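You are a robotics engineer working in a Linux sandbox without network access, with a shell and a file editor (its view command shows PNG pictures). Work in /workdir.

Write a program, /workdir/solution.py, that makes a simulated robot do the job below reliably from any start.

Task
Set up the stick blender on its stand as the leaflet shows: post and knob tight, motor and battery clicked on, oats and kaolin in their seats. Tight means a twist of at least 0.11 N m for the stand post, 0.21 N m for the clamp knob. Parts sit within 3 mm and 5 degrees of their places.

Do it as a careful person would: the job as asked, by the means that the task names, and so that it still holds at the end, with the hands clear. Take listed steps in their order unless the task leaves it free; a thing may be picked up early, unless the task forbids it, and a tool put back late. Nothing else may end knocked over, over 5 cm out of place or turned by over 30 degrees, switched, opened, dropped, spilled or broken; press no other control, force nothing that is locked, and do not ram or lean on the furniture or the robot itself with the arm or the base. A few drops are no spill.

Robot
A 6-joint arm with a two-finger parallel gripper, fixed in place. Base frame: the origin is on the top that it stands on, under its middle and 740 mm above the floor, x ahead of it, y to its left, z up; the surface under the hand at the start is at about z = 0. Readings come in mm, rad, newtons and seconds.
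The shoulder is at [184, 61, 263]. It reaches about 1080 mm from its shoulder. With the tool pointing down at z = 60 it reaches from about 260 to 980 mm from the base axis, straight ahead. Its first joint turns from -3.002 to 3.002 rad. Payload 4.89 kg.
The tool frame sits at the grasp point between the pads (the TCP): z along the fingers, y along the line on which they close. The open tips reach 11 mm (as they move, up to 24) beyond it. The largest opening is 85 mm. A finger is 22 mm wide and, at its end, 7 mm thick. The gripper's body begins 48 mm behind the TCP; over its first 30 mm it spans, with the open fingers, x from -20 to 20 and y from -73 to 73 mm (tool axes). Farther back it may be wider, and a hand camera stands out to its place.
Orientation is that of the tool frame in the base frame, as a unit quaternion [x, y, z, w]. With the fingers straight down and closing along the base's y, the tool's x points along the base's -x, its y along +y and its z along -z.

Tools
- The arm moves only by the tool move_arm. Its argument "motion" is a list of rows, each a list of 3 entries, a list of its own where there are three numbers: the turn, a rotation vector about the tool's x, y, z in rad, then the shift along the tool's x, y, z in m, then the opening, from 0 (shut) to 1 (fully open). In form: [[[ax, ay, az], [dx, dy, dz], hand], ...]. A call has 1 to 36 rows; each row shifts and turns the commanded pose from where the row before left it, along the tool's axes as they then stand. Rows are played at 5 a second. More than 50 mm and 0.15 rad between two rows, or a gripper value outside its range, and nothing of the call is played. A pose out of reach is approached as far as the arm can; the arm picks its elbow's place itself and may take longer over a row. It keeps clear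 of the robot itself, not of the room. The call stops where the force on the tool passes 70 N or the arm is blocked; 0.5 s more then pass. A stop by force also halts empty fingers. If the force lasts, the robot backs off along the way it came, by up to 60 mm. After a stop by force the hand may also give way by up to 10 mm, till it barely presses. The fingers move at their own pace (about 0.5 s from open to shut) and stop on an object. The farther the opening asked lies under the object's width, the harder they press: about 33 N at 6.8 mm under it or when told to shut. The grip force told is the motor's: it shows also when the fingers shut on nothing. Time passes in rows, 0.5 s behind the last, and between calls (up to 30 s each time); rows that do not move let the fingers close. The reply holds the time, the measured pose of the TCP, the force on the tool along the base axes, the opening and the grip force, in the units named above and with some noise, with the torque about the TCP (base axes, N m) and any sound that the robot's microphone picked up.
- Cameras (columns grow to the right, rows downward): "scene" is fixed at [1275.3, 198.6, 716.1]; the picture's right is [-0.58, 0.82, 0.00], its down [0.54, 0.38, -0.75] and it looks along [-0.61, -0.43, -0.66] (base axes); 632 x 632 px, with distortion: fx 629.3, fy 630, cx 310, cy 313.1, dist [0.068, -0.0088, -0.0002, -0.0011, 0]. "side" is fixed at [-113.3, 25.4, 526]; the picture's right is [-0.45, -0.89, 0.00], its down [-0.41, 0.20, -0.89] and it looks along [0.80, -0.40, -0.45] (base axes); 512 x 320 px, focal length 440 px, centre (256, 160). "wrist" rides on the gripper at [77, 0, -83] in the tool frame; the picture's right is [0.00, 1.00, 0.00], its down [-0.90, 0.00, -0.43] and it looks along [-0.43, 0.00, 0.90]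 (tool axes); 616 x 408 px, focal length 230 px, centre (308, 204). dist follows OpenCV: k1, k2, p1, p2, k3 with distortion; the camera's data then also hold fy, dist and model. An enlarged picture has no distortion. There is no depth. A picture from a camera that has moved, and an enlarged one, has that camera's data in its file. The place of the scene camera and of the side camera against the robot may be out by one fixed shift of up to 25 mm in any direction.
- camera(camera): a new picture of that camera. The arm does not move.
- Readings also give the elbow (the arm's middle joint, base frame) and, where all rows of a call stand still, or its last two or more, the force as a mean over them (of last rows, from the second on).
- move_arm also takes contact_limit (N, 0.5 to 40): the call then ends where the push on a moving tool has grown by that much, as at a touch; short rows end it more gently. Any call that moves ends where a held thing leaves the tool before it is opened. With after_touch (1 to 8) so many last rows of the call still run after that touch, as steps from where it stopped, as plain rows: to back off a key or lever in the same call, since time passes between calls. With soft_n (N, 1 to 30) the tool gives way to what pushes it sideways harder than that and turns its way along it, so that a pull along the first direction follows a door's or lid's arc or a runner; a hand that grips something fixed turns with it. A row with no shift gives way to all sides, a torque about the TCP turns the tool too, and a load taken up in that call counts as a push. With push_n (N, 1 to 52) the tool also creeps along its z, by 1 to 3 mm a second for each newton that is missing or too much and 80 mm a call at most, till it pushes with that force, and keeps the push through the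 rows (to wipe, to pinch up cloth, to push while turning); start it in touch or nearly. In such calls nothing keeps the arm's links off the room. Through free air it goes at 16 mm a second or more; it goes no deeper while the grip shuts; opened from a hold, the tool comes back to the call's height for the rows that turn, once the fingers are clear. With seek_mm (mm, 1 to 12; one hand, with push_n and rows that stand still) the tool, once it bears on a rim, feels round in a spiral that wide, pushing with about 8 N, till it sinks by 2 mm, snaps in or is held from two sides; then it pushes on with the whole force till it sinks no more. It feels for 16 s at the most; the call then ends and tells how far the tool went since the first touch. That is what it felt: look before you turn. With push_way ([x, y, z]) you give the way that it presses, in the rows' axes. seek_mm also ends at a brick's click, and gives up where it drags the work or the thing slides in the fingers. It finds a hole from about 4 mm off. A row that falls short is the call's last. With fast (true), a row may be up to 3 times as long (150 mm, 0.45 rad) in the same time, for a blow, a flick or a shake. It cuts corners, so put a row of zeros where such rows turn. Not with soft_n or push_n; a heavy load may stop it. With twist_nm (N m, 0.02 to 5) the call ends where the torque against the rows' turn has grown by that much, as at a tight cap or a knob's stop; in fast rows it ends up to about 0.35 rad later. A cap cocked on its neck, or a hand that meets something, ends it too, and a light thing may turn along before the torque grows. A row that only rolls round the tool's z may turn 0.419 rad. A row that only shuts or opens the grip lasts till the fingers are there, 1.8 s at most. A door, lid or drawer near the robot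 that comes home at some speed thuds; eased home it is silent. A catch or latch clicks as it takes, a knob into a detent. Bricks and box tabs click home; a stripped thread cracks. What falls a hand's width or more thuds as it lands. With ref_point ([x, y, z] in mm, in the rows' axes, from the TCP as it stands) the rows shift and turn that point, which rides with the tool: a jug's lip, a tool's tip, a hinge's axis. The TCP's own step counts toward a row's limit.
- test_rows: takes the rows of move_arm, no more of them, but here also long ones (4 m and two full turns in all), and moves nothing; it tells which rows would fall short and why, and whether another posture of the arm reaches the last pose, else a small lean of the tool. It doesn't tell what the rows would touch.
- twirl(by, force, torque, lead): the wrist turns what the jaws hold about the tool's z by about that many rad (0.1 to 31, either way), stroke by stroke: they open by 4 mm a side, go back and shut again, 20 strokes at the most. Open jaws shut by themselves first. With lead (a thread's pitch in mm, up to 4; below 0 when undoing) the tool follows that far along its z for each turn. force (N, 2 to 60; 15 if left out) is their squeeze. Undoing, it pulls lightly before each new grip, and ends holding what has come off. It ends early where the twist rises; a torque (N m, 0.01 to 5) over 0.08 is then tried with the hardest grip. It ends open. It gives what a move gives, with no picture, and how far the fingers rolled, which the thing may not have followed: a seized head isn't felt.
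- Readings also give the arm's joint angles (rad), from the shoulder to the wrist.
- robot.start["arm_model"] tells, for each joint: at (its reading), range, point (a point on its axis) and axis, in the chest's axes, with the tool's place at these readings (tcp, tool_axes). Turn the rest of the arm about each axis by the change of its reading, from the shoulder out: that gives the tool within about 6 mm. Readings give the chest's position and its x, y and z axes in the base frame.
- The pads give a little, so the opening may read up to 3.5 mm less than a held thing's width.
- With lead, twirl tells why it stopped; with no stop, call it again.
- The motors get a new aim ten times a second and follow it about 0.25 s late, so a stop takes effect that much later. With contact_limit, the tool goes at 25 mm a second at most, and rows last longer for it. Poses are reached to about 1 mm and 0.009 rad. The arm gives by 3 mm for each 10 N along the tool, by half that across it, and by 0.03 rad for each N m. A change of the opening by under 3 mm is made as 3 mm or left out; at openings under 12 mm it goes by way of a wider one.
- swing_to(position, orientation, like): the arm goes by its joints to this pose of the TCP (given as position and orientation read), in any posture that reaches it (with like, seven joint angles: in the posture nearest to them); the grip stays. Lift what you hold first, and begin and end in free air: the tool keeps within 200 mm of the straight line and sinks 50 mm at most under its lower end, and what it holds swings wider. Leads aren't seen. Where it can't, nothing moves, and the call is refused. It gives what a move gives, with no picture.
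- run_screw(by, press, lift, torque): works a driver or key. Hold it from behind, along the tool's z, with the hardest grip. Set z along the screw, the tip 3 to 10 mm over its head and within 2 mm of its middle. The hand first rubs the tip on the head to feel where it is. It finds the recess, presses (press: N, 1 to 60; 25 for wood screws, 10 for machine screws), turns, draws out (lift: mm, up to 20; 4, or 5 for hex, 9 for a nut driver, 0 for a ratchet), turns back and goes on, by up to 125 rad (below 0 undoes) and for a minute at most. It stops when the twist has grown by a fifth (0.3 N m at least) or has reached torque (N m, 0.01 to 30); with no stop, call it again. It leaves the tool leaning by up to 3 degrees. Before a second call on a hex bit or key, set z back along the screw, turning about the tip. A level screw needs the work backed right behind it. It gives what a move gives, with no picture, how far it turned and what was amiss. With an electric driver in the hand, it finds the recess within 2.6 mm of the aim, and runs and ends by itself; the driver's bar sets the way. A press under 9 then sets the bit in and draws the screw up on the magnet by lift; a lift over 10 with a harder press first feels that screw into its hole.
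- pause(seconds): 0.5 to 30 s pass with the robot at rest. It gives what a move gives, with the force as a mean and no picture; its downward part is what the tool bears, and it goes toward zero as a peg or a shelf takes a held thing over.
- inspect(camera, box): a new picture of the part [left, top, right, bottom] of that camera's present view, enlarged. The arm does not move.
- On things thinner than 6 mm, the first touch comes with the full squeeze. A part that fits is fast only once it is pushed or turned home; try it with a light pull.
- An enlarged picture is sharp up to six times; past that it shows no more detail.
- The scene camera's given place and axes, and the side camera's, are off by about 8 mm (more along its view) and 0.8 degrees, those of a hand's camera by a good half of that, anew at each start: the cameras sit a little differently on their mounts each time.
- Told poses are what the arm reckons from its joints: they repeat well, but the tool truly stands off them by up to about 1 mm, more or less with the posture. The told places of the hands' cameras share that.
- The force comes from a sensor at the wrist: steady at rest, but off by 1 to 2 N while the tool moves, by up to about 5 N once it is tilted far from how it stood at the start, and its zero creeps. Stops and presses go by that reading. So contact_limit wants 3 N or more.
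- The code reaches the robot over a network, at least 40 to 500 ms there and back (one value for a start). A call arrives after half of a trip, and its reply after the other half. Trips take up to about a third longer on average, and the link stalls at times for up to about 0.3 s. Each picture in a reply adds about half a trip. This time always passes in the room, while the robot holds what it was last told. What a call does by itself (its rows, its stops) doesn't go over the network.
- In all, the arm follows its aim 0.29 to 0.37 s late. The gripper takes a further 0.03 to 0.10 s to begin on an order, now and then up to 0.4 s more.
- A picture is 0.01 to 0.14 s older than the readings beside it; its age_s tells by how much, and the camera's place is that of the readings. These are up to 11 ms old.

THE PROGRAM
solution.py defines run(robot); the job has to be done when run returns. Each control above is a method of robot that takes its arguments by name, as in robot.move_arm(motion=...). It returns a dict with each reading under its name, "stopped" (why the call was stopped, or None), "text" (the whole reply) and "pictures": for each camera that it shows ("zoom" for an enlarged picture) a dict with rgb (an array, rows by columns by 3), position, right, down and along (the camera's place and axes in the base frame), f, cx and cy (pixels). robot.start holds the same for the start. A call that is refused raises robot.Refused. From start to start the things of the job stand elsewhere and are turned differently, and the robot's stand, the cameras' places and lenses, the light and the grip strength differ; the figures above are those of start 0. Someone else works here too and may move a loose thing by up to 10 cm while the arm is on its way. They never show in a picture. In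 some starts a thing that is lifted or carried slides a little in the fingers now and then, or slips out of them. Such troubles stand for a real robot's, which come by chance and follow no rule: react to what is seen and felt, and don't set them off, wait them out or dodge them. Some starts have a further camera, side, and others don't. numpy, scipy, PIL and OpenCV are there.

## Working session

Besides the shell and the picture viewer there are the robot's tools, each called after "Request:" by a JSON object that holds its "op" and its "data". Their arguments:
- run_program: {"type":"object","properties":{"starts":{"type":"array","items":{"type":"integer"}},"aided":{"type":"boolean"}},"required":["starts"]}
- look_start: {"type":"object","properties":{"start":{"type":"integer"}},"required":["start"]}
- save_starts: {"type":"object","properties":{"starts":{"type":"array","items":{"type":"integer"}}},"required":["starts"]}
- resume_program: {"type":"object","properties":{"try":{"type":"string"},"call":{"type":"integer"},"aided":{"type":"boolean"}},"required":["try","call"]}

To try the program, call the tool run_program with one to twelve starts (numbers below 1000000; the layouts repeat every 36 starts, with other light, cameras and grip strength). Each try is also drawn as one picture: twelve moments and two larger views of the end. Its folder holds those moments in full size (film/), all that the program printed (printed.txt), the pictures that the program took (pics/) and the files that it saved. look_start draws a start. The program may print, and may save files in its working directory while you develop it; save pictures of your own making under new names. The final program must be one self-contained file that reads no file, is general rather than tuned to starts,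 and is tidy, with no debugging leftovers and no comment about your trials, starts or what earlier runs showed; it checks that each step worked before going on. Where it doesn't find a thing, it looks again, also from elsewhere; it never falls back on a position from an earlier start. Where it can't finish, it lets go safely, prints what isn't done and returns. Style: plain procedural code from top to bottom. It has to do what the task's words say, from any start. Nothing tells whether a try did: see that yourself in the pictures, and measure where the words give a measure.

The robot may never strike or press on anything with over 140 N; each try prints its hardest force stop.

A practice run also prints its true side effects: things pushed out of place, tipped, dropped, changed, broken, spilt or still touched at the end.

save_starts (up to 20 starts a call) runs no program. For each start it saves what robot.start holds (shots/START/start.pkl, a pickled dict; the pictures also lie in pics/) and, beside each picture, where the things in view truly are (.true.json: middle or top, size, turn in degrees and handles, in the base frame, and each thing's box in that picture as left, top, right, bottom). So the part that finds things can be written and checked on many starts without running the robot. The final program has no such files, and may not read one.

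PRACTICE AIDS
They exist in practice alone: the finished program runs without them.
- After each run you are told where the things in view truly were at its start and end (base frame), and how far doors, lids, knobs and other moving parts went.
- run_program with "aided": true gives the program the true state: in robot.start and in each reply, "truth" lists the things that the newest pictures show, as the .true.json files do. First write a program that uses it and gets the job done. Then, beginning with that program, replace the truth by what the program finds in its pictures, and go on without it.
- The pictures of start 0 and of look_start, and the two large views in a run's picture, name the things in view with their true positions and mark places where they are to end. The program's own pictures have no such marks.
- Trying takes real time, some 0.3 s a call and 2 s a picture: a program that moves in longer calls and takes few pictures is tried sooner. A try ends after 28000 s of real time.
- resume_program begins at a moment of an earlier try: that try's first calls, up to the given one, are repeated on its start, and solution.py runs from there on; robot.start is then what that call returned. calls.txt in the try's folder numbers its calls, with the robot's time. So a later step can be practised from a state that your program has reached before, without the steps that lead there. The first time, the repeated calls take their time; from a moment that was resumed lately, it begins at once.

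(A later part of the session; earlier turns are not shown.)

View /workdir/pics/m.png

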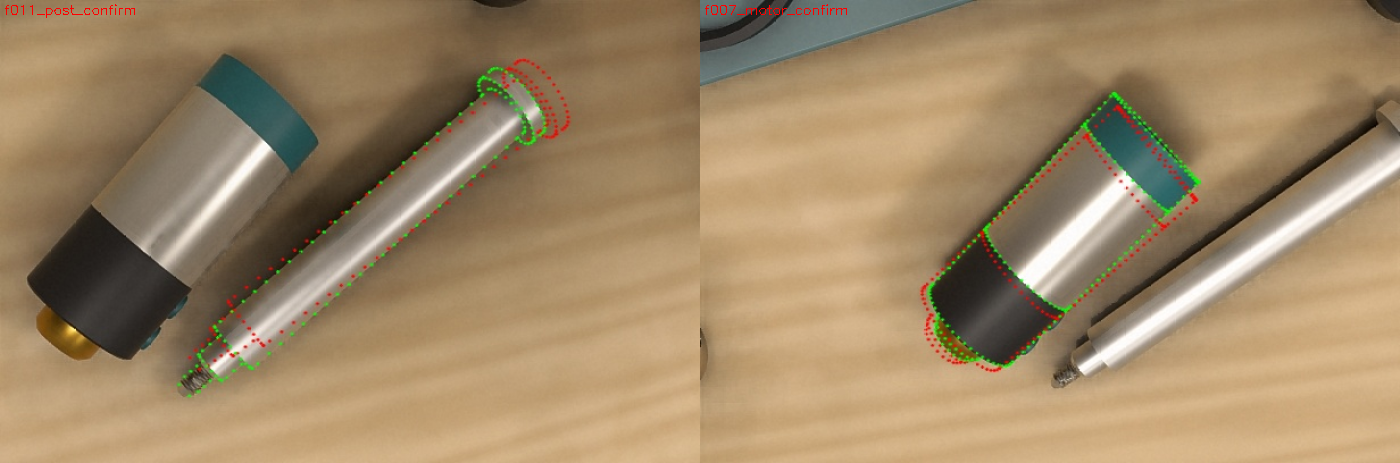

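```bash
cd /workdir; wc -l src/*; cat src/a_head.py src/b_room.py src/c_move.py
```

```text
  204 src/a_head.py
  165 src/b_room.py
  134 src/c_move.py
  249 src/d_edges.py
  131 src/e_see.py
  371 src/f_find.py
  106 src/g_plan.py
  168 src/h_hand.py
  262 src/i_steps.py
 1790 total
"""Sets up the stick blender on its stand, in the order of the leaflet.

Lengths are in mm, angles in rad, poses are 4 x 4 matrices in the base frame.
A part's own frame has its origin in the middle of its foot and z along its axis.
"""
import itertools

import cv2
import numpy as np
from scipy.optimize import least_squares
from scipy.spatial.transform import Rotation

# ---------------------------------------------------------------- the robot

SHOULDER = np.array([60.0, 0.0, 263.0])
UPPER_ARM, FOREARM, WRIST_SIDE, WRIST_OUT, TOOL_LENGTH = 425.0, 392.2, 134.0, 99.8, 242.1
JOINT_LOW = np.array([-2.06, -1.2, 0.07, -0.6, 0.4, -2.95])
JOINT_HIGH = np.array([1.9, 1.9, 2.74, 4.4, 2.74, 2.95])
CAMERA_AT = np.array([76.9, 0.0, -82.3])
CAMERA_AXES = np.array([[0.0, -0.90259, -0.43051], [1.0, 0.0, 0.0], [0.0, -0.43051, 0.90259]])
FULL_OPENING = 85.0

# ---------------------------------------------------------------- the parts

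# Outlines of the turned parts from foot to top: radius, height, whether a line shows there.
OUTLINES = {
    "post": [(16, 0, 1), (16, 6, 1), (11, 6, 1), (11, 148.7, 1), (7, 148.7, 1), (7, 160.5, 1),
             (5.5, 162.5, 0), (3.9, 162.5, 0), (3.9, 172, 0), (2, 176, 0)],
    "shaft": [(28, 0.5, 1), (28, 10, 0), (26.3, 17, 0), (21.5, 28, 0), (11.3, 41, 0), (7, 50, 0), (7, 124, 0),
              (17, 139.5, 0), (17, 164, 1), (15, 166, 1), (11, 166, 1), (11, 177, 1), (8, 180, 1)],
    "lid": [(49, 0, 0), (49, 6.5, 0), (58, 6.5, 0), (58, 9.5, 1), (24, 11.5, 1), (24, 34, 1), (18.4, 34, 1)],
    "knob": [(11, 0, 0), (11, 5.5, 0), (16.8, 5.5, 1), (16.6, 18.5, 1), (9, 20.5, 0), (2, 21, 0)],
    "motor": [(23, 0, 1), (23, 15.2, 1), (23, 70.2, 1), (22.8, 104.3, 1), (12, 104.3, 1), (12, 112.6, 1), (9.7, 116, 1)],
    "battery": [(23, 0, 1), (23, 11.7, 1), (23, 29.6, 1), (23, 33.7, 1), (23, 39.5, 1), (20, 44, 1)],
    "oats": [(23.5, 1, 1), (23.5, 43, 0), (24.1, 43, 1), (24, 54.7, 1)],
    "kaolin": [(23.5, 1, 1), (23.5, 43, 0), (24.1, 43, 1), (24, 54.7, 1)],
}
# Half of the jug's rim from the spout's tip to where it turns into a circle; the handle is at +x.
SPOUT = [(-100.8, 0), (-98.7, 3.7), (-94.1, 5.7), (-85, 7.7), (-75.1, 11.2), (-65.3, 17.3), (-54.9, 25.9), (-44.8, 34.8),
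         (-34.8, 42.2), (-25, 47.8), (-13.8, 51.8)]
HANDLE = [(56, 0, 113.6), (75, 0, 113.6), (82.3, 0, 109), (84.3, 0, 100), (86.1, 0, 84), (80.7, 0, 43)]
JUG_RIM, JUG_WALL, JUG_FOOT, JUG_HEIGHT = 53.7, 51.0, 41.7, 120.4
HOLDER_SPAN, HOLDER_HEIGHT = 85.0, 14.0
PLATE_HALF, PLATE_TOP, RING_TOP = (117.5, 85.0), 16.0, 24.0
JUG_SEAT, STUD, OATS_SEAT, KAOLIN_SEAT = (-57.6, -25.0), (-57.6, 60.0), (80.6, -36.0), (80.6, 46.1)

# Upright cylinders that enclose each part: x, y, radius, bottom, top.
HULLS = {
    "post": [(0, 0, 16, 0, 6), (0, 0, 11, 0, 149), (0, 0, 7, 149, 163), (0, 0, 4, 163, 176)],
    "jug": [(0, 0, 48, 0, 60), (0, 0, 54, 60, 120), (-52, 0, 22, 70, 120), (-84, 0, 17, 100, 120),
            (66, 0, 12, 98, 116), (85, 0, 8, 40, 112)],
    "shaft": [(0, 0, 28, 0, 28), (0, 0, 20, 28, 46), (0, 0, 7, 46, 125), (0, 0, 17, 125, 164), (0, 0, 11, 164, 180)],
    "lid": [(0, 0, 58, 0, 11), (0, 0, 24, 11, 34)],
    "holder": [(0, 0, 26, 0, 14), (0, 35, 9, 0, 14), (0, 48, 9, 0, 14), (0, 61, 9, 0, 14), (0, 85, 15.5, 0, 14)],
    "knob": [(0, 0, 17, 0, 21)],
    "motor": [(0, 0, 23, 0, 104), (0, 0, 11.5, 104, 116)],
    "battery": [(0, 0, 23, 0, 44)],
    "oats": [(0, 0, 24, 0, 55)],
    "kaolin": [(0, 0, 24, 0, 55)],
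}
HEIGHTS = {"base": 200.0, "leaflet": 400.0, **{name: max(piece[4] for piece in hull) for name, hull in HULLS.items()}, "holder": 120.0}

# Where the parts are held: width, the height of the pads' aim with how far the TCP stays behind it, height of the middle.
WIDTHS = {"post": 22, "jug": 4, "shaft": 34, "lid": 48, "holder": 18, "knob": 33.5, "motor": 46, "battery": 46,
          "oats": 48, "kaolin": 48}
GRIP_HEIGHTS = {"post": (136, 0), "shaft": (153, 3), "lid": (24, 12), "knob": (12, 14), "motor": (82, 0), "battery": (28, 3),
                "oats": (36, 3), "kaolin": (36, 3)}
MIDDLES = {"post": 84, "shaft": 150, "lid": 24, "knob": 12, "motor": 48, "battery": 24, "oats": 30, "kaolin": 30}

# The leaflet's steps: where on the base each part ends and how high, from how far above it is brought in,
# and how far above its seat it is still free.
STEPS = {
    "post": (STUD, 16.0, 35, 18), "jug": (JUG_SEAT, 16.0, 25, 12), "shaft": (JUG_SEAT, 20.0, 135, 6),
    "lid": (JUG_SEAT, 130.0, 85, 74), "holder": (JUG_SEAT, 164.2, 48, 40), "knob": (STUD, 178.5, 28, 16),
    "motor": (JUG_SEAT, 186.0, 30, 16), "battery": (JUG_SEAT, 290.5, 27, 15),
    "oats": (OATS_SEAT, 16.0, 22, 10), "kaolin": (KAOLIN_SEAT, 16.0, 22, 10),
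}
# Screwed parts: the twist aimed at and the least that will do (N m), how it grows for each rad, the thread's length.
# The post gets more than the knob, which would else turn it on and take the holder along.
THREADS = {"post": (0.33, 0.17, 0.2, 3.5), "knob": (0.265, 0.245, 0.6, 7.0)}
PITCH = 1.25
CLICKED = ("motor", "battery")
# The motor's buttons lie along its x, at these heights.
BUTTON_RADIUS, BUTTON_HEIGHTS = 24.0, (78.0, 93.0)
BACK_OFF, NEAR, LIFT, TALLEST = 75.0, 32.0, 40.0, 182.0
UP = np.array([0.0, 0.0, 1.0])

# Colours as brightness, redness and yellowness against the table's wood: their middles and spreads.
COLOURS = {
    "wood": ((-0.1, 0, 0), (0.7, 0.055, 0.085)), "blue": ((-0.15, -0.58, -0.48), (0.6, 0.2, 0.1)),
    "teal": ((-0.3, -0.35, -0.3), (0.6, 0.12, 0.07)), "green": ((-0.9, -0.62, -0.27), (1.2, 0.35, 0.11)),
    "red": ((-0.6, 0.75, -0.18), (0.9, 0.4, 0.2)), "gold": ((-0.45, 0.08, 0.5), (0.6, 0.12, 0.28)),
    "white": ((0.3, -0.12, -0.23), (0.36, 0.06, 0.07)), "black": ((-1.4, -0.12, -0.24), (0.9, 0.12, 0.17)),
    "grey": ((0, -0.1, -0.2), (0.6, 0.08, 0.1)), "misty": ((-0.05, -0.06, -0.19), (0.3, 0.045, 0.065)),
}
# The colours of a standing part, in rings: middle, radius, height, colour and weight (below 0 where it must not show).
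TOP_COLOURS = {
    "base": [((10, 0), 0, 16, "teal", 0.05), ((10, 60), 12, 16, "teal", 0.1), ((20, -65), 12, 16, "teal", 0.1),
             ((-100, 60), 12, 16, "teal", 0.1), (JUG_SEAT, 28, 16, "teal", 0.2), (JUG_SEAT, 47, 24, "black", 0.25),
             (OATS_SEAT, 27, 24, "gold", 0.1), (OATS_SEAT, 27, 24, "teal", -0.1), (KAOLIN_SEAT, 27, 24, "white", 0.2),
             ((0, 100), 8, 16, "teal", -0.1), ((0, -100), 8, 16, "teal", -0.1)],
    "lid": [((0, 0), 48, 8, "blue", 1), ((0, 0), 68, 8, "blue", -1)],
    "knob": [((0, 0), 11, 16, "red", 1), ((0, 0), 26, 16, "red", -1)],
    "oats": [((0, 0), 17, 56, "gold", 1), ((0, 0), 34, 56, "gold", -1)],
    "kaolin": [((0, 0), 17, 56, "white", 1), ((0, 0), 34, 56, "white", -1)],
    "battery": [((0, 0), 0, 44, "black", 0.3), ((0, 0), 16, 44, "black", 0.7), ((0, 0), 34, 44, "black", -1)],
    "motor": [((0, 0), 18, 104, "black", 0.6), ((0, 0), 0, 112, "gold", 0.2), ((0, 0), 0, 40, "odd", 0.2),
              ((0, 0), 34, 104, "black", -0.6)],
    "holder": [((0, 0), 22, 8, "black", 0.5), ((0, 46), 3, 8, "black", 0.25), ((0, HOLDER_SPAN), 11, 8, "black", 0.25),
               ((0, 0), 0, 8, "black", -0.3), ((22, 50), 3, 8, "black", -0.25), ((-22, 50), 3, 8, "black", -0.25)],
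    "shaft": [((0, 0), 4, 176, "black", 0.6), ((0, 0), 22, 176, "black", -0.6), ((0, 0), 14, 8, "odd", 0.3),
              ((0, 0), 0, 144, "odd", 0.1), ((0, 0), 0, 80, "odd", 0.1), ((0, 0), 45, 0, "odd", -0.2)],
    "post": [((0, 0), 12, 8, "odd", 0.4), ((0, 0), 4, 64, "odd", 0.15), ((0, 0), 4, 120, "odd", 0.15),
             ((0, 0), 4, 152, "odd", 0.3), ((0, 0), 28, 8, "odd", -0.55), ((0, 0), 24, 152, "odd", -0.4)],
    "jug": [((0, 0), 30, 0, "misty", 0.6), ((0, 0), 25, 48, "misty", 0.2), ((0, 0), 25, 96, "misty", 0.2),
            ((0, 0), 58, 0, "wood", 0.3), ((0, 0), 58, 0, "misty", -0.3)],
}
# The colours along a lying part: height and colour.
SIDE_COLOURS = {
    "post": [(height, "odd") for height in (4, 25, 50, 75, 100, 125, 145, 158)],
    "motor": [(7, "green"), (30, "odd"), (55, "odd"), (79, "black"), (96, "black")],
    "shaft": [(8, "odd"), (25, "odd"), (70, "odd"), (105, "odd"), (150, "odd"), (173, "black")],
    "battery": [(6, "green"), (20, "black"), (38, "black")],
    "knob": [(8, "red"), (16, "red")],
    "oats": [(10, "odd"), (30, "odd"), (49, "gold")],
    "kaolin": [(10, "odd"), (30, "odd"), (49, "white")],
}

# What the program knows while it runs.
state = {}


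# ---------------------------------------------------------------- poses

def unit(v):
    return v / np.maximum(np.linalg.norm(v, axis=-1, keepdims=True), 1e-12)


def pose(shift=(0, 0, 0), turn=(0, 0, 0)):
    """The pose with this origin and rotation vector; either may be a list of them."""
    shift, turn = np.broadcast_arrays(np.asarray(shift, float), np.asarray(turn, float))
    T = np.zeros(shift.shape[:-1] + (4, 4))
    T[..., :3, :3] = Rotation.from_rotvec(turn.reshape(-1, 3).copy()).as_matrix().reshape(shift.shape + (3,))
    T[..., :3, 3] = shift
    T[..., 3, 3] = 1
    return T


def spin(angle):
    return pose(turn=np.asarray(angle, float)[..., None] * UP)


def raised(T, height):
    return pose(np.asarray(height, float)[..., None] * UP) @ T


def inverse(T):
    return np.linalg.inv(T)


def carry(T, points):
    """Points of the frame T in its parent frame."""
    return np.asarray(points, float) @ np.swapaxes(T[..., :3, :3], -1, -2) + T[..., None, :3, 3]


def turn_of(T):
    return Rotation.from_matrix(T[..., :3, :3]).as_rotvec()


def heading(T):
    return np.arctan2(T[1, 0], T[0, 0])


def lean(T):
    return np.arccos(np.clip(T[2, 2], -1, 1))


def upright(T):
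    return lean(T) < 0.3


def lying(name):
    """The pose of a turned part that has rolled onto its side, with its middle over the origin."""
    outline = np.array(OUTLINES[name], float)
    tilts = np.radians(np.arange(50, 130, 0.1))
    depth = (outline[:, :1] * np.sin(tilts) - (outline[:, 1:2] - MIDDLES[name]) * np.cos(tilts)).max(0)
    dips = np.flatnonzero((depth[1:-1] <= depth[:-2]) & (depth[1:-1] <= depth[2:])) + 1
    best = dips[np.abs(tilts[dips] - np.pi / 2).argmin()]
    return pose((0, 0, depth[best]), (0, tilts[best], 0)) @ pose((0, 0, -MIDDLES[name]))


def wrap(angle):
    return (angle + np.pi) % (2 * np.pi) - np.pi


def grid(*axes):
    return np.array(list(itertools.product(*axes)), float)


# A leaflet's frame has its origin in the middle of its lower edge and y toward its back; the board leans back.
LEAFLET_HALF, LEAFLET_SLOPE = np.array([211.0, 152.5]), 1.058
LEAFLET_BOARD = pose(turn=(LEAFLET_SLOPE, 0, 0)) @ pose((0, LEAFLET_HALF[1], 0))


# ---------------------------------------------------------------- the arm's geometry

def arm_points(q):
    """Elbow, first wrist joint, sideways direction and outward direction of the wrist for joint angles q."""
    swing, shoulder, elbow, wrist = (q[..., k, None] for k in range(4))
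    ahead = np.cos(swing) * (1, 0, 0) + np.sin(swing) * (0, 1, 0)
    at_elbow = SHOULDER + UPPER_ARM * (ahead * np.sin(shoulder) + UP * np.cos(shoulder))
    at_wrist = at_elbow + FOREARM * (ahead * np.sin(shoulder + elbow) + UP * np.cos(shoulder + elbow))
    pitch = wrist - shoulder - elbow
    return at_elbow, at_wrist, np.cross(UP, ahead), ahead * np.cos(pitch) + UP * np.sin(pitch)


def tool_at(q):
    _, at_wrist, side, out = arm_points(q)
    z = np.cross(side, out) * np.sin(q[..., 4, None]) + side * np.cos(q[..., 4, None])
    x = np.cross(out, z) * np.sin(q[..., 5, None]) - out * np.cos(q[..., 5, None])
    T = pose(at_wrist + WRIST_SIDE * side + WRIST_OUT * out + TOOL_LENGTH * z)
    T[..., :3, :3] = np.stack([x, np.cross(z, x), z], -1)
    return T


def joints_for(T):
    """Joint angles for tool poses, elbow up, and whether they lie in the usable range."""
    x, z = T[..., :3, 0], T[..., :3, 2]
    centre = T[..., :3, 3] - TOOL_LENGTH * z - SHOULDER
    away = np.maximum(np.hypot(centre[..., 0], centre[..., 1]), WRIST_SIDE)
    swing = np.arctan2(centre[..., 1], centre[..., 0]) - np.arcsin(WRIST_SIDE / away)
    ahead = np.stack([np.cos(swing), np.sin(swing), 0 * swing], -1)
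    side = np.cross(UP, ahead)
    out = unit(np.cross(z, side))
    wrist = centre - WRIST_OUT * out
    far, high = (wrist * ahead).sum(-1), wrist[..., 2]
    bend = np.clip((far ** 2 + high ** 2 - UPPER_ARM ** 2 - FOREARM ** 2) / (2 * UPPER_ARM * FOREARM), -1, 1)
    elbow = np.arccos(bend)
    shoulder = np.arctan2(far, high) - np.arctan2(FOREARM * np.sin(elbow), UPPER_ARM + FOREARM * bend)
    q = np.stack([swing, shoulder, elbow, np.arctan2(out[..., 2], (out * ahead).sum(-1)) + shoulder + elbow,
                  np.arccos(np.clip((z * side).sum(-1), -1, 1)),
                  np.arctan2((x * np.cross(out, z)).sum(-1), -(x * out).sum(-1))], -1)
    return q, ((q > JOINT_LOW) & (q < JOINT_HIGH)).all(-1)


def tip_reach(width):
    """How far the finger tips stand beyond the TCP at this opening."""
    return np.sqrt(57.15 ** 2 - (width / 2 - 5.2) ** 2) - 32.8


def finger_balls(width, tip):
    """Balls (x, y, z, radius) that fill the two fingers in the tool frame."""
    half = width / 2
    rows = [(7.5, half + 3.5, tip - 3.5, 4), (0, half + 3.5, tip - 3.5, 4), (6.5, half + 4.5, tip - 12, 5.5),
            (5.5, half + 7, tip - 22, 7), (5, half + 9, tip - 34, 9.5), (4, half + 13, tip - 47, 13)]
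    return np.unique([(a * x, b * y, z, r) for x, y, z, r in rows for a in (-1, 1) for b in (-1, 1)], axis=0)


def hand_balls(width):
    """Balls that fill the gripper behind its fingers, with the camera."""
    half = width / 2
    rows = [(0, 0.7 * half + 24, -50, 20), (0, 0.25 * half + 42, -76, 22), (0, 16, -68, 20), (0, 0, -68, 20),
            (0, 0, -105, 42), (0, 0, -140, 44), (0, 0, -180, 45), (80, 0, -90, 25), (54, 0, -108, 14), (-52, 0, -105, 22)]
    return np.unique([(x, b * y, z, r) for x, y, z, r in rows for b in (-1, 1)], axis=0)


def tool_balls(width, shut_to=None):
    """The whole gripper at this opening; with shut_to, its tips as far out as they get while they close."""
    return np.vstack([finger_balls(width, tip_reach(width if shut_to is None else shut_to)), hand_balls(width)])


def part_balls(name, T):
    """Balls that fill a part at the pose T."""
    balls = []
    for x, y, radius, bottom, top in HULLS[name]:
        size = min(radius, (top - bottom) / 2, 18.0)
        count = 1 if radius - size < 3 else int(np.clip(4 * radius / size, 6, 14))
        ring = (radius - size if count > 1 else 0) * np.exp(2j * np.pi * np.arange(count) / count)
        for z in np.linspace(bottom + size, top - size, int(np.ceil((top - bottom - 2 * size) / (1.5 * size))) + 1):
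            balls += [(x + k.real, y + k.imag, z, size if count > 1 else min(radius, size + 2)) for k in ring]
    balls = np.array(balls)
    return np.c_[carry(T, balls[:, :3]), balls[:, 3]]


def loaded_balls(width):
    """The gripper with what it holds."""
    return np.vstack([tool_balls(width)] + [part_balls(*held) for held in [state["held"]] if held])


# ---------------------------------------------------------------- free room

def box(T, size):
    """A box of this size round the origin of T."""
    return inverse(T), np.asarray(size, float) / 2


def cylinders_of(name, T):
    return [(carry(T, [(x, y, (bottom + top) / 2)])[0], T[:3, 2], radius, (top - bottom) / 2)
            for x, y, radius, bottom, top in HULLS[name]]


def room(without=()):
    """The boxes and cylinders of all that stands about; while a part's place is unknown, it may stand anywhere."""
    boxes = [box(pose((30, -25, 60)), (300, 400, 90)), box(pose((-85, -160, 500)), (70, 70, 1000))] + state["fixtures"]
    if state["unknown"] and "unknown" not in without:
        boxes.append(box(pose(), (4000, 4000, 2 * TALLEST)))
    cylinders = list(state["clutter"])
    for name, T in state["poses"].items():
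        if name == "base" and name not in without:
            boxes.append(box(T @ pose((0, 0, RING_TOP / 2)), (2 * PLATE_HALF[0], 2 * PLATE_HALF[1], RING_TOP)))
        elif name not in without:
            cylinders += cylinders_of(name, T)
    return boxes, cylinders


def distance(points, things):
    """From each point to the nearest of these things; below zero inside one."""
    flat = points.reshape(-1, 3).astype(np.float32)
    nearest = np.full(len(flat), 1e4, np.float32)
    boxes, cylinders = things
    for T, half in boxes:
        out = np.abs(flat @ np.float32(T[:3, :3].T) + np.float32(T[:3, 3])) - np.float32(half)
        deepest = np.maximum(np.maximum(out[:, 0], out[:, 1]), out[:, 2])
        out = np.maximum(out, 0)
        nearest = np.minimum(nearest, np.sqrt(np.einsum("ij,ij->i", out, out)) + np.minimum(deepest, 0))
    for middle, axis, radius, half in cylinders:
        off = flat - np.float32(middle)
        along = off @ np.float32(axis)
        side = np.sqrt(np.maximum(np.einsum("ij,ij->i", off, off) - along ** 2, 0)) - np.float32(radius)
        end = np.abs(along) - np.float32(half)
        nearest = np.minimum(nearest, np.hypot(np.maximum(side, 0), np.maximum(end, 0)) + np.minimum(np.maximum(side, end), 0))
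    return nearest.reshape(points.shape[:-1])


def near(things, points, reach):
    """Those of the things that may come within reach of the points."""
    low, high = points.reshape(-1, 3).min(0) - reach, points.reshape(-1, 3).max(0) + reach
    return things[0], [piece for piece in things[1]
                       if np.linalg.norm(piece[0] - np.clip(piece[0], low, high)) < np.hypot(piece[2], piece[3])]


def clearance(tools, balls, things, wide_floor=False):
    """The least gap that hand, load and arm leave at each tool pose; -1000 where the arm can't take it.

    With wide_floor, the finger tips' gap to the table, whose height is well known, counts tenfold.
    """
    q, usable = joints_for(tools)
    gaps = np.full(usable.shape, -1000.0)
    if not usable.any():
        return gaps
    tools, (elbow, wrist, side, out) = tools[usable], arm_points(q[usable])
    hand = carry(tools, balls[:, :3])
    centre = wrist + WRIST_SIDE * side + WRIST_OUT * out
    arm = np.stack([centre, centre - 50 * out, centre - 110 * out, wrist + 60 * side, wrist - 10 * side]
                   + [wrist + share * (elbow - wrist) for share in (0.2, 0.4, 0.6, 0.8, 1.0)], 1)
    floor = hand[..., 2] - balls[:, 3]
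    if wide_floor:
        floor = np.where(balls[:, 3] < 8, 10 * (floor - 1), floor - 3)
    least = np.minimum(distance(hand, near(things, hand, 90)) - balls[:, 3], floor)
    least = np.minimum(least.min(1), np.minimum(distance(arm, near(things, arm, 110)), arm[..., 2]).min(1) - 66)
    for start, end, radius in ((wrist, elbow, 52), (SHOULDER + 138 * side, elbow + 138 * side, 72),
                               (0 * side + SHOULDER, 0 * side + SHOULDER - 160 * UP, 80)):
        off, link = hand - start[:, None], (end - start)[:, None]
        share = np.clip((off * link).sum(-1, keepdims=True) / (link * link).sum(-1, keepdims=True), 0, 1)
        least = np.minimum(least, (np.linalg.norm(off - share * link, axis=-1) - balls[:, 3]).min(1) - radius + 10)
    gaps[usable] = least
    return gaps


# ---------------------------------------------------------------- moving the arm

class Trouble(Exception):
    """A step did not go as planned."""


class Stuck(Exception):
    """The job can't go on."""


def take_in(reply):
    """Notes the readings of a reply."""
    state["reply"] = reply
    state["tool"] = pose(reply["position"], Rotation.from_quat(reply["orientation"]).as_rotvec())
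    return reply


def straight(start, end, step=45.0, angle=0.14):
    """Tool poses along the straight way from start to end, a row apart."""
    turn, shift = turn_of(inverse(start) @ end), end[:3, 3] - start[:3, 3]
    count = max(1, int(np.ceil(max(np.linalg.norm(shift) / step, np.linalg.norm(turn) / angle) - 1e-6)))
    share = np.arange(1, count + 1)[:, None] / count
    return pose(share * shift) @ start @ pose(turn=share * turn)


def swung(start, end):
    """Tool poses along the way on which all joints turn evenly, a row apart."""
    first, last = joints_for(np.array([start, end]))[0]
    fine = tool_at(first + np.linspace(0, 1, 241)[:, None] * (last - first))
    steps = inverse(fine[:-1]) @ fine[1:]
    length = np.r_[0, np.cumsum(np.maximum(np.linalg.norm(steps[:, :3, 3], axis=1) / 44,
                                           np.linalg.norm(turn_of(steps), axis=1) / 0.135))]
    share = np.interp(np.linspace(0, length[-1], max(1, int(np.ceil(length[-1]))) + 1)[1:], length, np.linspace(0, 1, 241))
    return tool_at(first + share[:, None] * (last - first))


def rows_for(way):
    steps = inverse(np.concatenate([[state["aim"]], way[:-1]])) @ way
    opening = float(np.clip(state["opening"] / FULL_OPENING, 0, 1))
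    return [[turn.tolist(), (step[:3, 3] / 1000).tolist(), opening] for turn, step in zip(turn_of(steps), steps)]


def follow(way, rest=0, **options):
    """Plays the tool poses and then rests for some rows; True if the whole way was gone."""
    way = np.concatenate([way] + [way[-1:]] * rest)
    for first in range(0, len(way), 36):
        piece = way[first:first + 36]
        reply = take_in(state["robot"].move_arm(motion=rows_for(piece), **options))
        cut_short = bool(reply["stopped"]) or "out of reach" in reply["text"]
        state["aim"] = state["tool"] if cut_short or "push_n" in options else piece[-1]
        if cut_short:
            return False
    return True


def move(target, step=45.0, rest=0, **options):
    return follow(straight(state["aim"], target, step), rest, **options)


def settle(target, point=(0, 0, 0)):
    """Goes to the target and makes up for what a point that rides with the tool stays off its place."""
    move(target, rest=2)
    for _ in range(3):
        off = (carry(target, [point]) - carry(state["tool"], [point]))[0]
        if np.linalg.norm(off) < 0.35:
            return
        if np.linalg.norm(off) > 5:
            raise Trouble("the arm does not get to its aim")
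        move(pose(off) @ state["aim"], rest=2)


def set_opening(width, rest=0):
    state["opening"] = width
    follow(np.array([state["aim"]]), rest)
    return state["reply"]["grip_width"]


def aloft(T, height, radius):
    """The pose T lifted to this height and drawn in to where the arm holds it with ease."""
    T = raised(T, max(height - T[2, 3], 0))
    outward = unit((T[:3, 3] - SHOULDER) * (1, 1, 0))
    away = (T[:3, 3] - SHOULDER) @ outward
    shifts = min(away, radius) - away + np.array(sorted(np.arange(-300, 301, 15), key=abs))
    options = pose(shifts[:, None] * outward) @ T
    q, usable = joints_for(options)
    usable &= (q[:, 2] > 0.3) & (q[:, 2] < 2.55)
    return options[usable.argmax()] if usable.any() else T


def route(start, goal, balls, things):
    """A way through free air from start to goal, over the top of all that may have been moved; or None."""
    ends = clearance(np.array([start, goal]), balls, things)
    hang = max((T[2, 3] - carry(T, balls[:, :3])[:, 2] + balls[:, 3]).max() for T in (start, goal))
    ways = [swung(start, goal)]
    for more, radius in ((20, 2000), (90, 2000), (170, 2000), (260, 2000), (40, 700), (150, 620), (270, 560)):
        for leave, arrive in itertools.product((0, 90), repeat=2):
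            first, last = start @ pose((0, 0, -leave)), goal @ pose((0, 0, -arrive))
            stops = [start] + [first] * bool(leave) + [aloft(first, TALLEST + hang + more, radius)]
            later = [aloft(last, TALLEST + hang + more, radius)] + [last] * bool(arrive) + [goal]
            if joints_for(np.array(stops[1:] + later))[1].all():
                ways.append(np.concatenate([straight(a, b) for a, b in zip(stops, stops[1:])] + [swung(stops[-1], later[0])]
                                           + [straight(a, b) for a, b in zip(later, later[1:])]))
    best, best_margin = None, -1e9
    for way in sorted(ways, key=len):
        whole = np.concatenate([[start], way])
        dense = np.stack([(2 * whole[:-1] + whole[1:]) / 3, (whole[:-1] + 2 * whole[1:]) / 3, whole[1:]], 1).reshape(-1, 4, 4)
        dense[:, :3, :3] = Rotation.from_matrix(dense[:, :3, :3]).as_matrix()
        if np.abs(np.diff(joints_for(whole)[0], axis=0)).max() > 0.6:
            continue
        gaps = clearance(dense, balls, things)
        gone, left = (np.linalg.norm(dense[:, :3, 3] - T[:3, 3], axis=1) for T in (start, goal))
        least = np.minimum(np.minimum(ends[0] - 2 + 0.1 * gone, ends[1] - 2 + 0.1 * left), 8)
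        wanted = np.minimum(np.minimum(ends[0] - 2 + 0.3 * gone, ends[1] - 2 + 0.3 * left), 35)
        between = np.min([np.linalg.norm(dense[:, :2, 3] - T[:2, 3], axis=1) for T in (start, goal)], 0) > 60
        low = (carry(dense[between], balls[:, :3])[..., 2] - balls[:, 3] < TALLEST).any()
        margin = min((gaps - wanted).min(), 0) - 6 * low
        if (gaps >= np.maximum(least, -200)).all() and margin > best_margin:
            best, best_margin = way, margin
        if best_margin == 0:
            break
    return best


def travel(goal, rest=2, insist=True):
    """Takes the hand, and what it holds, through free air to the goal; False if there is no way."""
    state["aim"] = state["tool"]
    way = route(state["tool"], goal, loaded_balls(state["reply"]["grip_width"]), room(without=("unknown",)))
    if way is None and insist:
        raise Trouble("there is no free way for the arm")
    if way is not None and not follow(way, rest):
        raise Trouble("the arm was stopped on its way")
    return way is not None
```

```bash
cd /workdir; cat src/g_plan.py src/h_hand.py
```

```text
# ---------------------------------------------------------------- choosing a grip

def grips_for(name, for_seat):
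    """Tool poses in the part's frame that hold it, and how unwelcome each is."""
    down = pose(turn=(0, np.pi, 0))
    if name == "jug":
        angle, tilt, flip = grid(np.radians([-95, -80, -65, -50, -35, 35, 50, 65, 80, 95]),
                                 np.radians(np.arange(-50, 51, 10)), (0, np.pi)).T
        wall = spin(angle - np.pi / 2) @ pose((0, JUG_WALL, JUG_HEIGHT), (-(JUG_WALL - JUG_FOOT) / JUG_HEIGHT, 0, 0))
        grips = wall @ pose((0, 0, -12)) @ pose(turn=tilt[:, None] * (0, 1, 0)) @ down @ pose((0, 0, -6)) @ spin(flip)
        return grips, 12 * np.abs(tilt) + 2 * np.abs(np.abs(angle) - 1.2)
    if name == "holder":
        tilt, back, flip = grid(np.radians(np.arange(-40, 41, 10)), (18.5, 21, 23.5), (0, np.pi)).T
        grips = pose((0, 46, HOLDER_HEIGHT / 2), (0, 0, np.pi / 2)) @ pose(turn=tilt[:, None] * (0, 1, 0)) @ down @ spin(flip)
        return grips @ pose(-back[:, None] * UP), 12 * np.abs(tilt) + 0.8 * back
    height, back = GRIP_HEIGHTS[name]
    angles = np.radians(np.arange(0, 360, 15))
    if for_seat:
        if name == "motor":
            angles = np.radians([-30, -15, 0, 15, 30, 150, 165, 180, 195, 210])
        angle, tilt, back = grid(angles, np.radians(np.arange(-40, 41, 10)), (back, back + 3, back + 6)).T
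        cost = (40 if name in THREADS else 12) * np.abs(tilt) + 0.8 * back
    else:
        height = MIDDLES[name]
        angle, tilt, back = grid(angles, np.radians(np.arange(-135, 136, 15)), np.arange(0, 19, 3)).T
        cost = 2 * np.abs(tilt) + 0.5 * back
    grips = spin(angle) @ pose((0, 0, height)) @ pose(turn=tilt[:, None] * (0, 1, 0)) @ down @ pose(-back[:, None] * UP)
    palm = hand_balls(WIDTHS[name])
    free = (distance(carry(grips, palm[:, :3]), ([], cylinders_of(name, np.eye(4)))) - palm[:, 3]).min(1) > 1
    return grips[free], cost[free]


def open_for(name):
    return min(WIDTHS[name] + 26, FULL_OPENING)


def cost_at(tools, name, rise, things):
    """How unwelcome it is to take or leave the part at these tool poses; infinite where it can't be done."""
    balls = tool_balls(open_for(name), WIDTHS[name])
    cost = np.zeros(len(tools))
    for back, height, least in ((0, 0, 1.0), (BACK_OFF, 0, 4.0), (0, rise, 4.0), (BACK_OFF / 3, 0, 2.0),
                                (2 * BACK_OFF / 3, 0, 3.0), (0, rise / 2, 2.0)):
        left = np.isfinite(cost)
        there = raised(tools[left] @ pose((0, 0, -back)), height)
        gaps = clearance(there, balls, things, wide_floor=True)
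        q = joints_for(there)[0]
        strain = 12 * np.maximum(0.45 - q[:, 2], 0) + 4 * np.maximum(np.abs(q[:, 5]) - 2.4, 0) + 0.05 * np.abs(q[:, 5])
        cost[left] += np.where(gaps > least, 0.25 * np.maximum(14 - gaps, 0) + strain, np.inf)
    return cost


def plan_carry(name, places, dislike, rise, for_seat):
    """The best grip that takes the part and leaves it at one of the places, and that place; or None."""
    T, things = state["poses"][name], room(without=(name,))
    if for_seat and name == "motor" and not upright(T):
        return None
    grips, cost = grips_for(name, for_seat)
    tools = T @ grips
    cost = cost + 10 * np.abs(tools[:, 2, 1]) * (name != "jug") + 4 * np.arccos(np.clip(-tools[:, 2, 2], -1, 1)) ** 2
    cost = cost + cost_at(tools, name, LIFT, things)
    order = np.argsort(cost)[:np.isfinite(cost).sum()]
    best, plan = np.inf, None
    for first in range(0, len(order), 16):
        batch = order[first:first + 16]
        if cost[batch[0]] >= best - 2:
            break
        tools = (places[:, None] @ grips[batch]).reshape(-1, 4, 4)
        total = cost_at(tools, name, rise, things) + 4 * np.arccos(np.clip(-tools[:, 2, 2], -1, 1)) ** 2
        total = total.reshape(len(places), -1) + dislike[:, None] + cost[batch]
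        place, grip = np.unravel_index(total.argmin(), total.shape)
        if total[place, grip] < best:
            best, plan = total[place, grip], (grips[batch[grip]], places[place])
    return plan


def free_spots(name):
    """Points of the bare table, in easy reach, with the most room round them."""
    spots = np.c_[grid(np.arange(-900, 901, 20), np.arange(-900, 901, 20)), np.zeros(91 * 91)]
    away = np.linalg.norm(spots[:, :2] - SHOULDER[:2], axis=1)
    inside = inside_table(spots)
    keep = (away > 420) & (away < 800) & (inside > 80) & (np.linalg.norm(spots - state["poses"]["base"][:3, 3], axis=1) < 550)
    spots, away, inside = spots[keep], away[keep], inside[keep]
    things = room(without=(name,))
    gaps = np.minimum(distance(spots + 15 * UP, things), distance(spots + 120 * UP, things) - 30)
    girth = max(np.hypot(x, y) + radius for x, y, radius, *_ in HULLS[name])
    score = np.minimum(gaps - girth, 90) - 0.15 * np.abs(away - 620) + 0.3 * np.minimum(inside, 190) - 1000 * (gaps < girth + 15)
    chosen = []
    while len(chosen) < 5 and score.max() > -500:
        chosen.append(spots[score.argmax()])
        score[np.linalg.norm(spots - chosen[-1], axis=1) < 70] = -1000
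    return np.array(chosen).reshape(-1, 3)


def plan_halt(name):
    """A grip and a place on the table from which the part is easier to take."""
    spots = free_spots(name)
    spot, angle = grid(range(len(spots)), np.radians(np.arange(0, 360, 30))).reshape(-1, 2).T
    places = pose(spots[spot.astype(int)]) @ spin(angle)
    plan = plan_carry(name, places, 0.7 * spot, LIFT, False)
    if plan is None and name in MIDDLES and name != "lid":
        T = state["poses"][name]
        roll = 0 if upright(T) else np.arctan2(T[2, 1], -T[2, 0])
        plan = plan_carry(name, places @ lying(name) @ spin(-roll), 0.7 * spot, LIFT, False)
    return plan


# ---------------------------------------------------------------- taking and leaving a part

def in_hand(leeway=6.0):
    """Measures how the part sits in the fingers; True if it is there."""
    name, held = state["held"]
    if state["reply"]["grip_width"] < WIDTHS[name] - (2 if name == "jug" else 6):
        return False
    view = look(corners_of(name, state["tool"] @ held), 10 + leeway)
    T, pivot = view["tool"] @ held, view["tool"] @ pose(turn=(0, np.arctan2(held[0, 2], held[2, 2]), 0))
    steps = np.linspace(-1, 1, 7)
    search = grid(leeway * steps, [0], leeway * steps, [0], leeway / 60 * steps, [0])
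    loose = 0.03 * (name in ("jug", "holder"))
    if name == "jug":
        search = grid(leeway / 2 * steps[::2], [0], leeway / 2 * steps[::2], [0], leeway / 90 * steps, 0.18 * steps)
    stayed = fit(name, T, [view], pivot, (0.5, loose * 15, 0.5, loose / 3, 0, loose / 3), blur=1.0)
    slid = fit(name, T, [view], pivot, (leeway / 2, 0.5 + 30 * loose, leeway / 2, 0.003 + loose, leeway / 120, 3 * loose),
               search, blur=max(leeway / 3, 1.5))
    T, share = slid if slid[1] > stayed[1] + (-0.04 if name == "jug" else 0.04) else stayed
    if share > 0.3:
        state["held"] = name, inverse(view["tool"]) @ T
    return share > 0.3 or (leeway < 10 and in_hand(18.0))


def check_hold():
    if not in_hand():
        raise Trouble(f"the {state['held'][0]} slipped in the fingers")


def find_buttons():
    """Looks round the standing motor till its buttons show, and turns its frame toward them."""
    T, views, toward = state["poses"]["motor"], [], None
    angles = np.radians(np.arange(0, 360, 2))
    outward = np.c_[np.cos(angles), np.sin(angles), 0 * angles]
    for _ in range(7):
        go_to_see("motor", T, 260, views if toward is None else (), toward, steep=0.5)
        views.append(look(corners_of("motor", T), 25))
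        T, share = on_table("motor", T, views[-1:], 6)
        if share < 0.3:
            return
        tones, sight = tones_of(views[-1]), unit((views[-1]["at"] - T[:3, 3]) * (1, 1, 0))
        green = np.mean([likeness(sample(tones, pixels(views[-1], T[:3, 3] + BUTTON_RADIUS * outward + (height + off) * UP), np.nan), "green")
                         for height in BUTTON_HEIGHTS for off in (-2, 0, 2)], 0)
        green = np.where((outward @ sight > 0.3) & (green > 0.4), green, 0)
        if green.sum() > 3:
            toward = unit(green @ outward)
            state["poses"]["motor"] = pose(T[:3, 3]) @ spin(np.arctan2(toward[1], toward[0]))
            if toward @ sight > 0.85 or len(views) > 1 and views[-2].get("buttons"):
                return
            views[-1]["buttons"] = True


def still_there(name, leeway):
    """Measures a loose part again; True if it is within leeway mm of where it was."""
    before = state["poses"][name]
    T, share = on_table(name, before, [look(corners_of(name, before), 13 + leeway)], leeway)
    if share > (0.28 if name == "jug" else 0.4):
        state["poses"][name] = T
    return state["poses"][name] is T


def approach(name, plan_for):
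    """Takes the open hand right before a grip that plan_for gives, with the part in view all along."""
    for _ in range(5):
        if name == "motor" and upright(state["poses"][name]):
            find_buttons()
        plan = plan_for()
        if plan is None:
            return None
        set_opening(open_for(name))
        travel(state["poses"][name] @ plan[0] @ pose((0, 0, -BACK_OFF)), rest=3)
        if still_there(name, 12):
            tool = state["poses"][name] @ plan[0]
            if not np.isfinite(cost_at(tool[None], name, LIFT, room(without=(name,)))[0]):
                continue
            move(tool @ pose((0, 0, -BACK_OFF)))
            if move(tool @ pose((0, 0, -NEAR)), 5.0, rest=2, contact_limit=4) and still_there(name, 3):
                return plan
            move(tool @ pose((0, 0, -BACK_OFF)), 15.0)
        search_for(name)
    raise Trouble(f"the {name} was not found where the hand came for it")


def grasp(name, grip):
    """Goes in along the fingers, shuts them on the part and lifts it."""
    tool = state["poses"][name] @ grip
    settle(tool @ pose((0, 0, -NEAR)))
    if not move(state["aim"] @ pose((0, 0, NEAR)), 4.0, rest=2, contact_limit=4):
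        move(tool @ pose((0, 0, -BACK_OFF)), 15.0)
        raise Trouble(f"the hand met something on its way to the {name}")
    set_opening(WIDTHS[name] + 8)
    width = set_opening(max(WIDTHS[name] - 12, 0), rest=2)
    if not WIDTHS[name] - (2 if name == "jug" else 5) < width < WIDTHS[name] + 6:
        let_go(name)
        raise Trouble(f"the fingers missed the {name}")
    off = inverse(state["tool"]) @ tool
    slip = pose(off[:3, 3] * (1, 0, 1), turn_of(off) * (0, 1, 0))
    start = state["aim"]
    if not move(raised(start, LIFT), 5.0, rest=2, contact_limit=9) and "left the tool" not in state["reply"]["text"]:
        move(start, 5.0)
        let_go(name)
        raise Trouble(f"the {name} does not come up")
    state["held"] = name, slip @ inverse(grip)
    del state["poses"][name]
    check_hold()


def held_pose():
    return state["tool"] @ state["held"][1]


def let_go(name):
    """Opens the fingers and draws them back, leaning the hand where the arm is at full stretch."""
    if state["held"]:
        state["poses"][name] = held_pose()
        state["held"] = None
    state["aim"] = state["tool"]
    set_opening(min(WIDTHS[name] + 10, FULL_OPENING), rest=1)
    set_opening(open_for(name))
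    back = state["aim"] @ pose((0, 0, -BACK_OFF))
    hinge = pose(back[:3, 3]) @ spin(bearing_of(back[:3, 3]))
    goals = hinge @ pose(turn=np.arange(0, 0.3, 0.04)[:, None] * (0, -1, 0)) @ inverse(hinge) @ back
    move(goals[(joints_for(goals)[0][:, 2] > 0.2).argmax()], 15.0, rest=2)


def hover(place, rise):
    """Brings the held part over its place."""
    travel(raised(place, rise) @ inverse(state["held"][1]), rest=3)
    check_hold()


def lower(place, rise, free=6.0):
    """Takes the held part down till it touches; gives how high over its place it stopped."""
    tool = place @ inverse(state["held"][1])
    move(raised(tool, rise))
    if move(raised(tool, free), 4.0, contact_limit=4):
        settle(raised(tool, free), state["held"][1][:3, 3])
        if free < 20 or move(raised(state["aim"], 6 - free), 2.0, contact_limit=4):
            move(raised(state["aim"], -4 - (free if free < 20 else 6)), 1.0, contact_limit=4)
    return held_pose()[2, 3] - place[2, 3]


def set_down(place):
    """Stands the held part on the table."""
    name = state["held"][0]
    hover(place, LIFT)
    if lower(place, LIFT) > 4:
        move(raised(state["aim"], LIFT), 10.0)
        raise Trouble(f"the {name} met something on its way to the table")
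    let_go(name)
    state["poses"][name] = place


def take(name, places, rise):
    """Takes the part with a grip that suits one of the places, setting it down in between if need be."""
    for _ in range(4):
        plan = approach(name, lambda: plan_carry(name, places, np.zeros(len(places)), rise, True))
        halt = plan is None
        if halt:
            plan = approach(name, lambda: plan_halt(name))
        if plan is None:
            break
        grasp(name, plan[0])
        if not halt:
            return
        set_down(plan[1])
    raise Trouble(f"there is no way to take the {name}")
```

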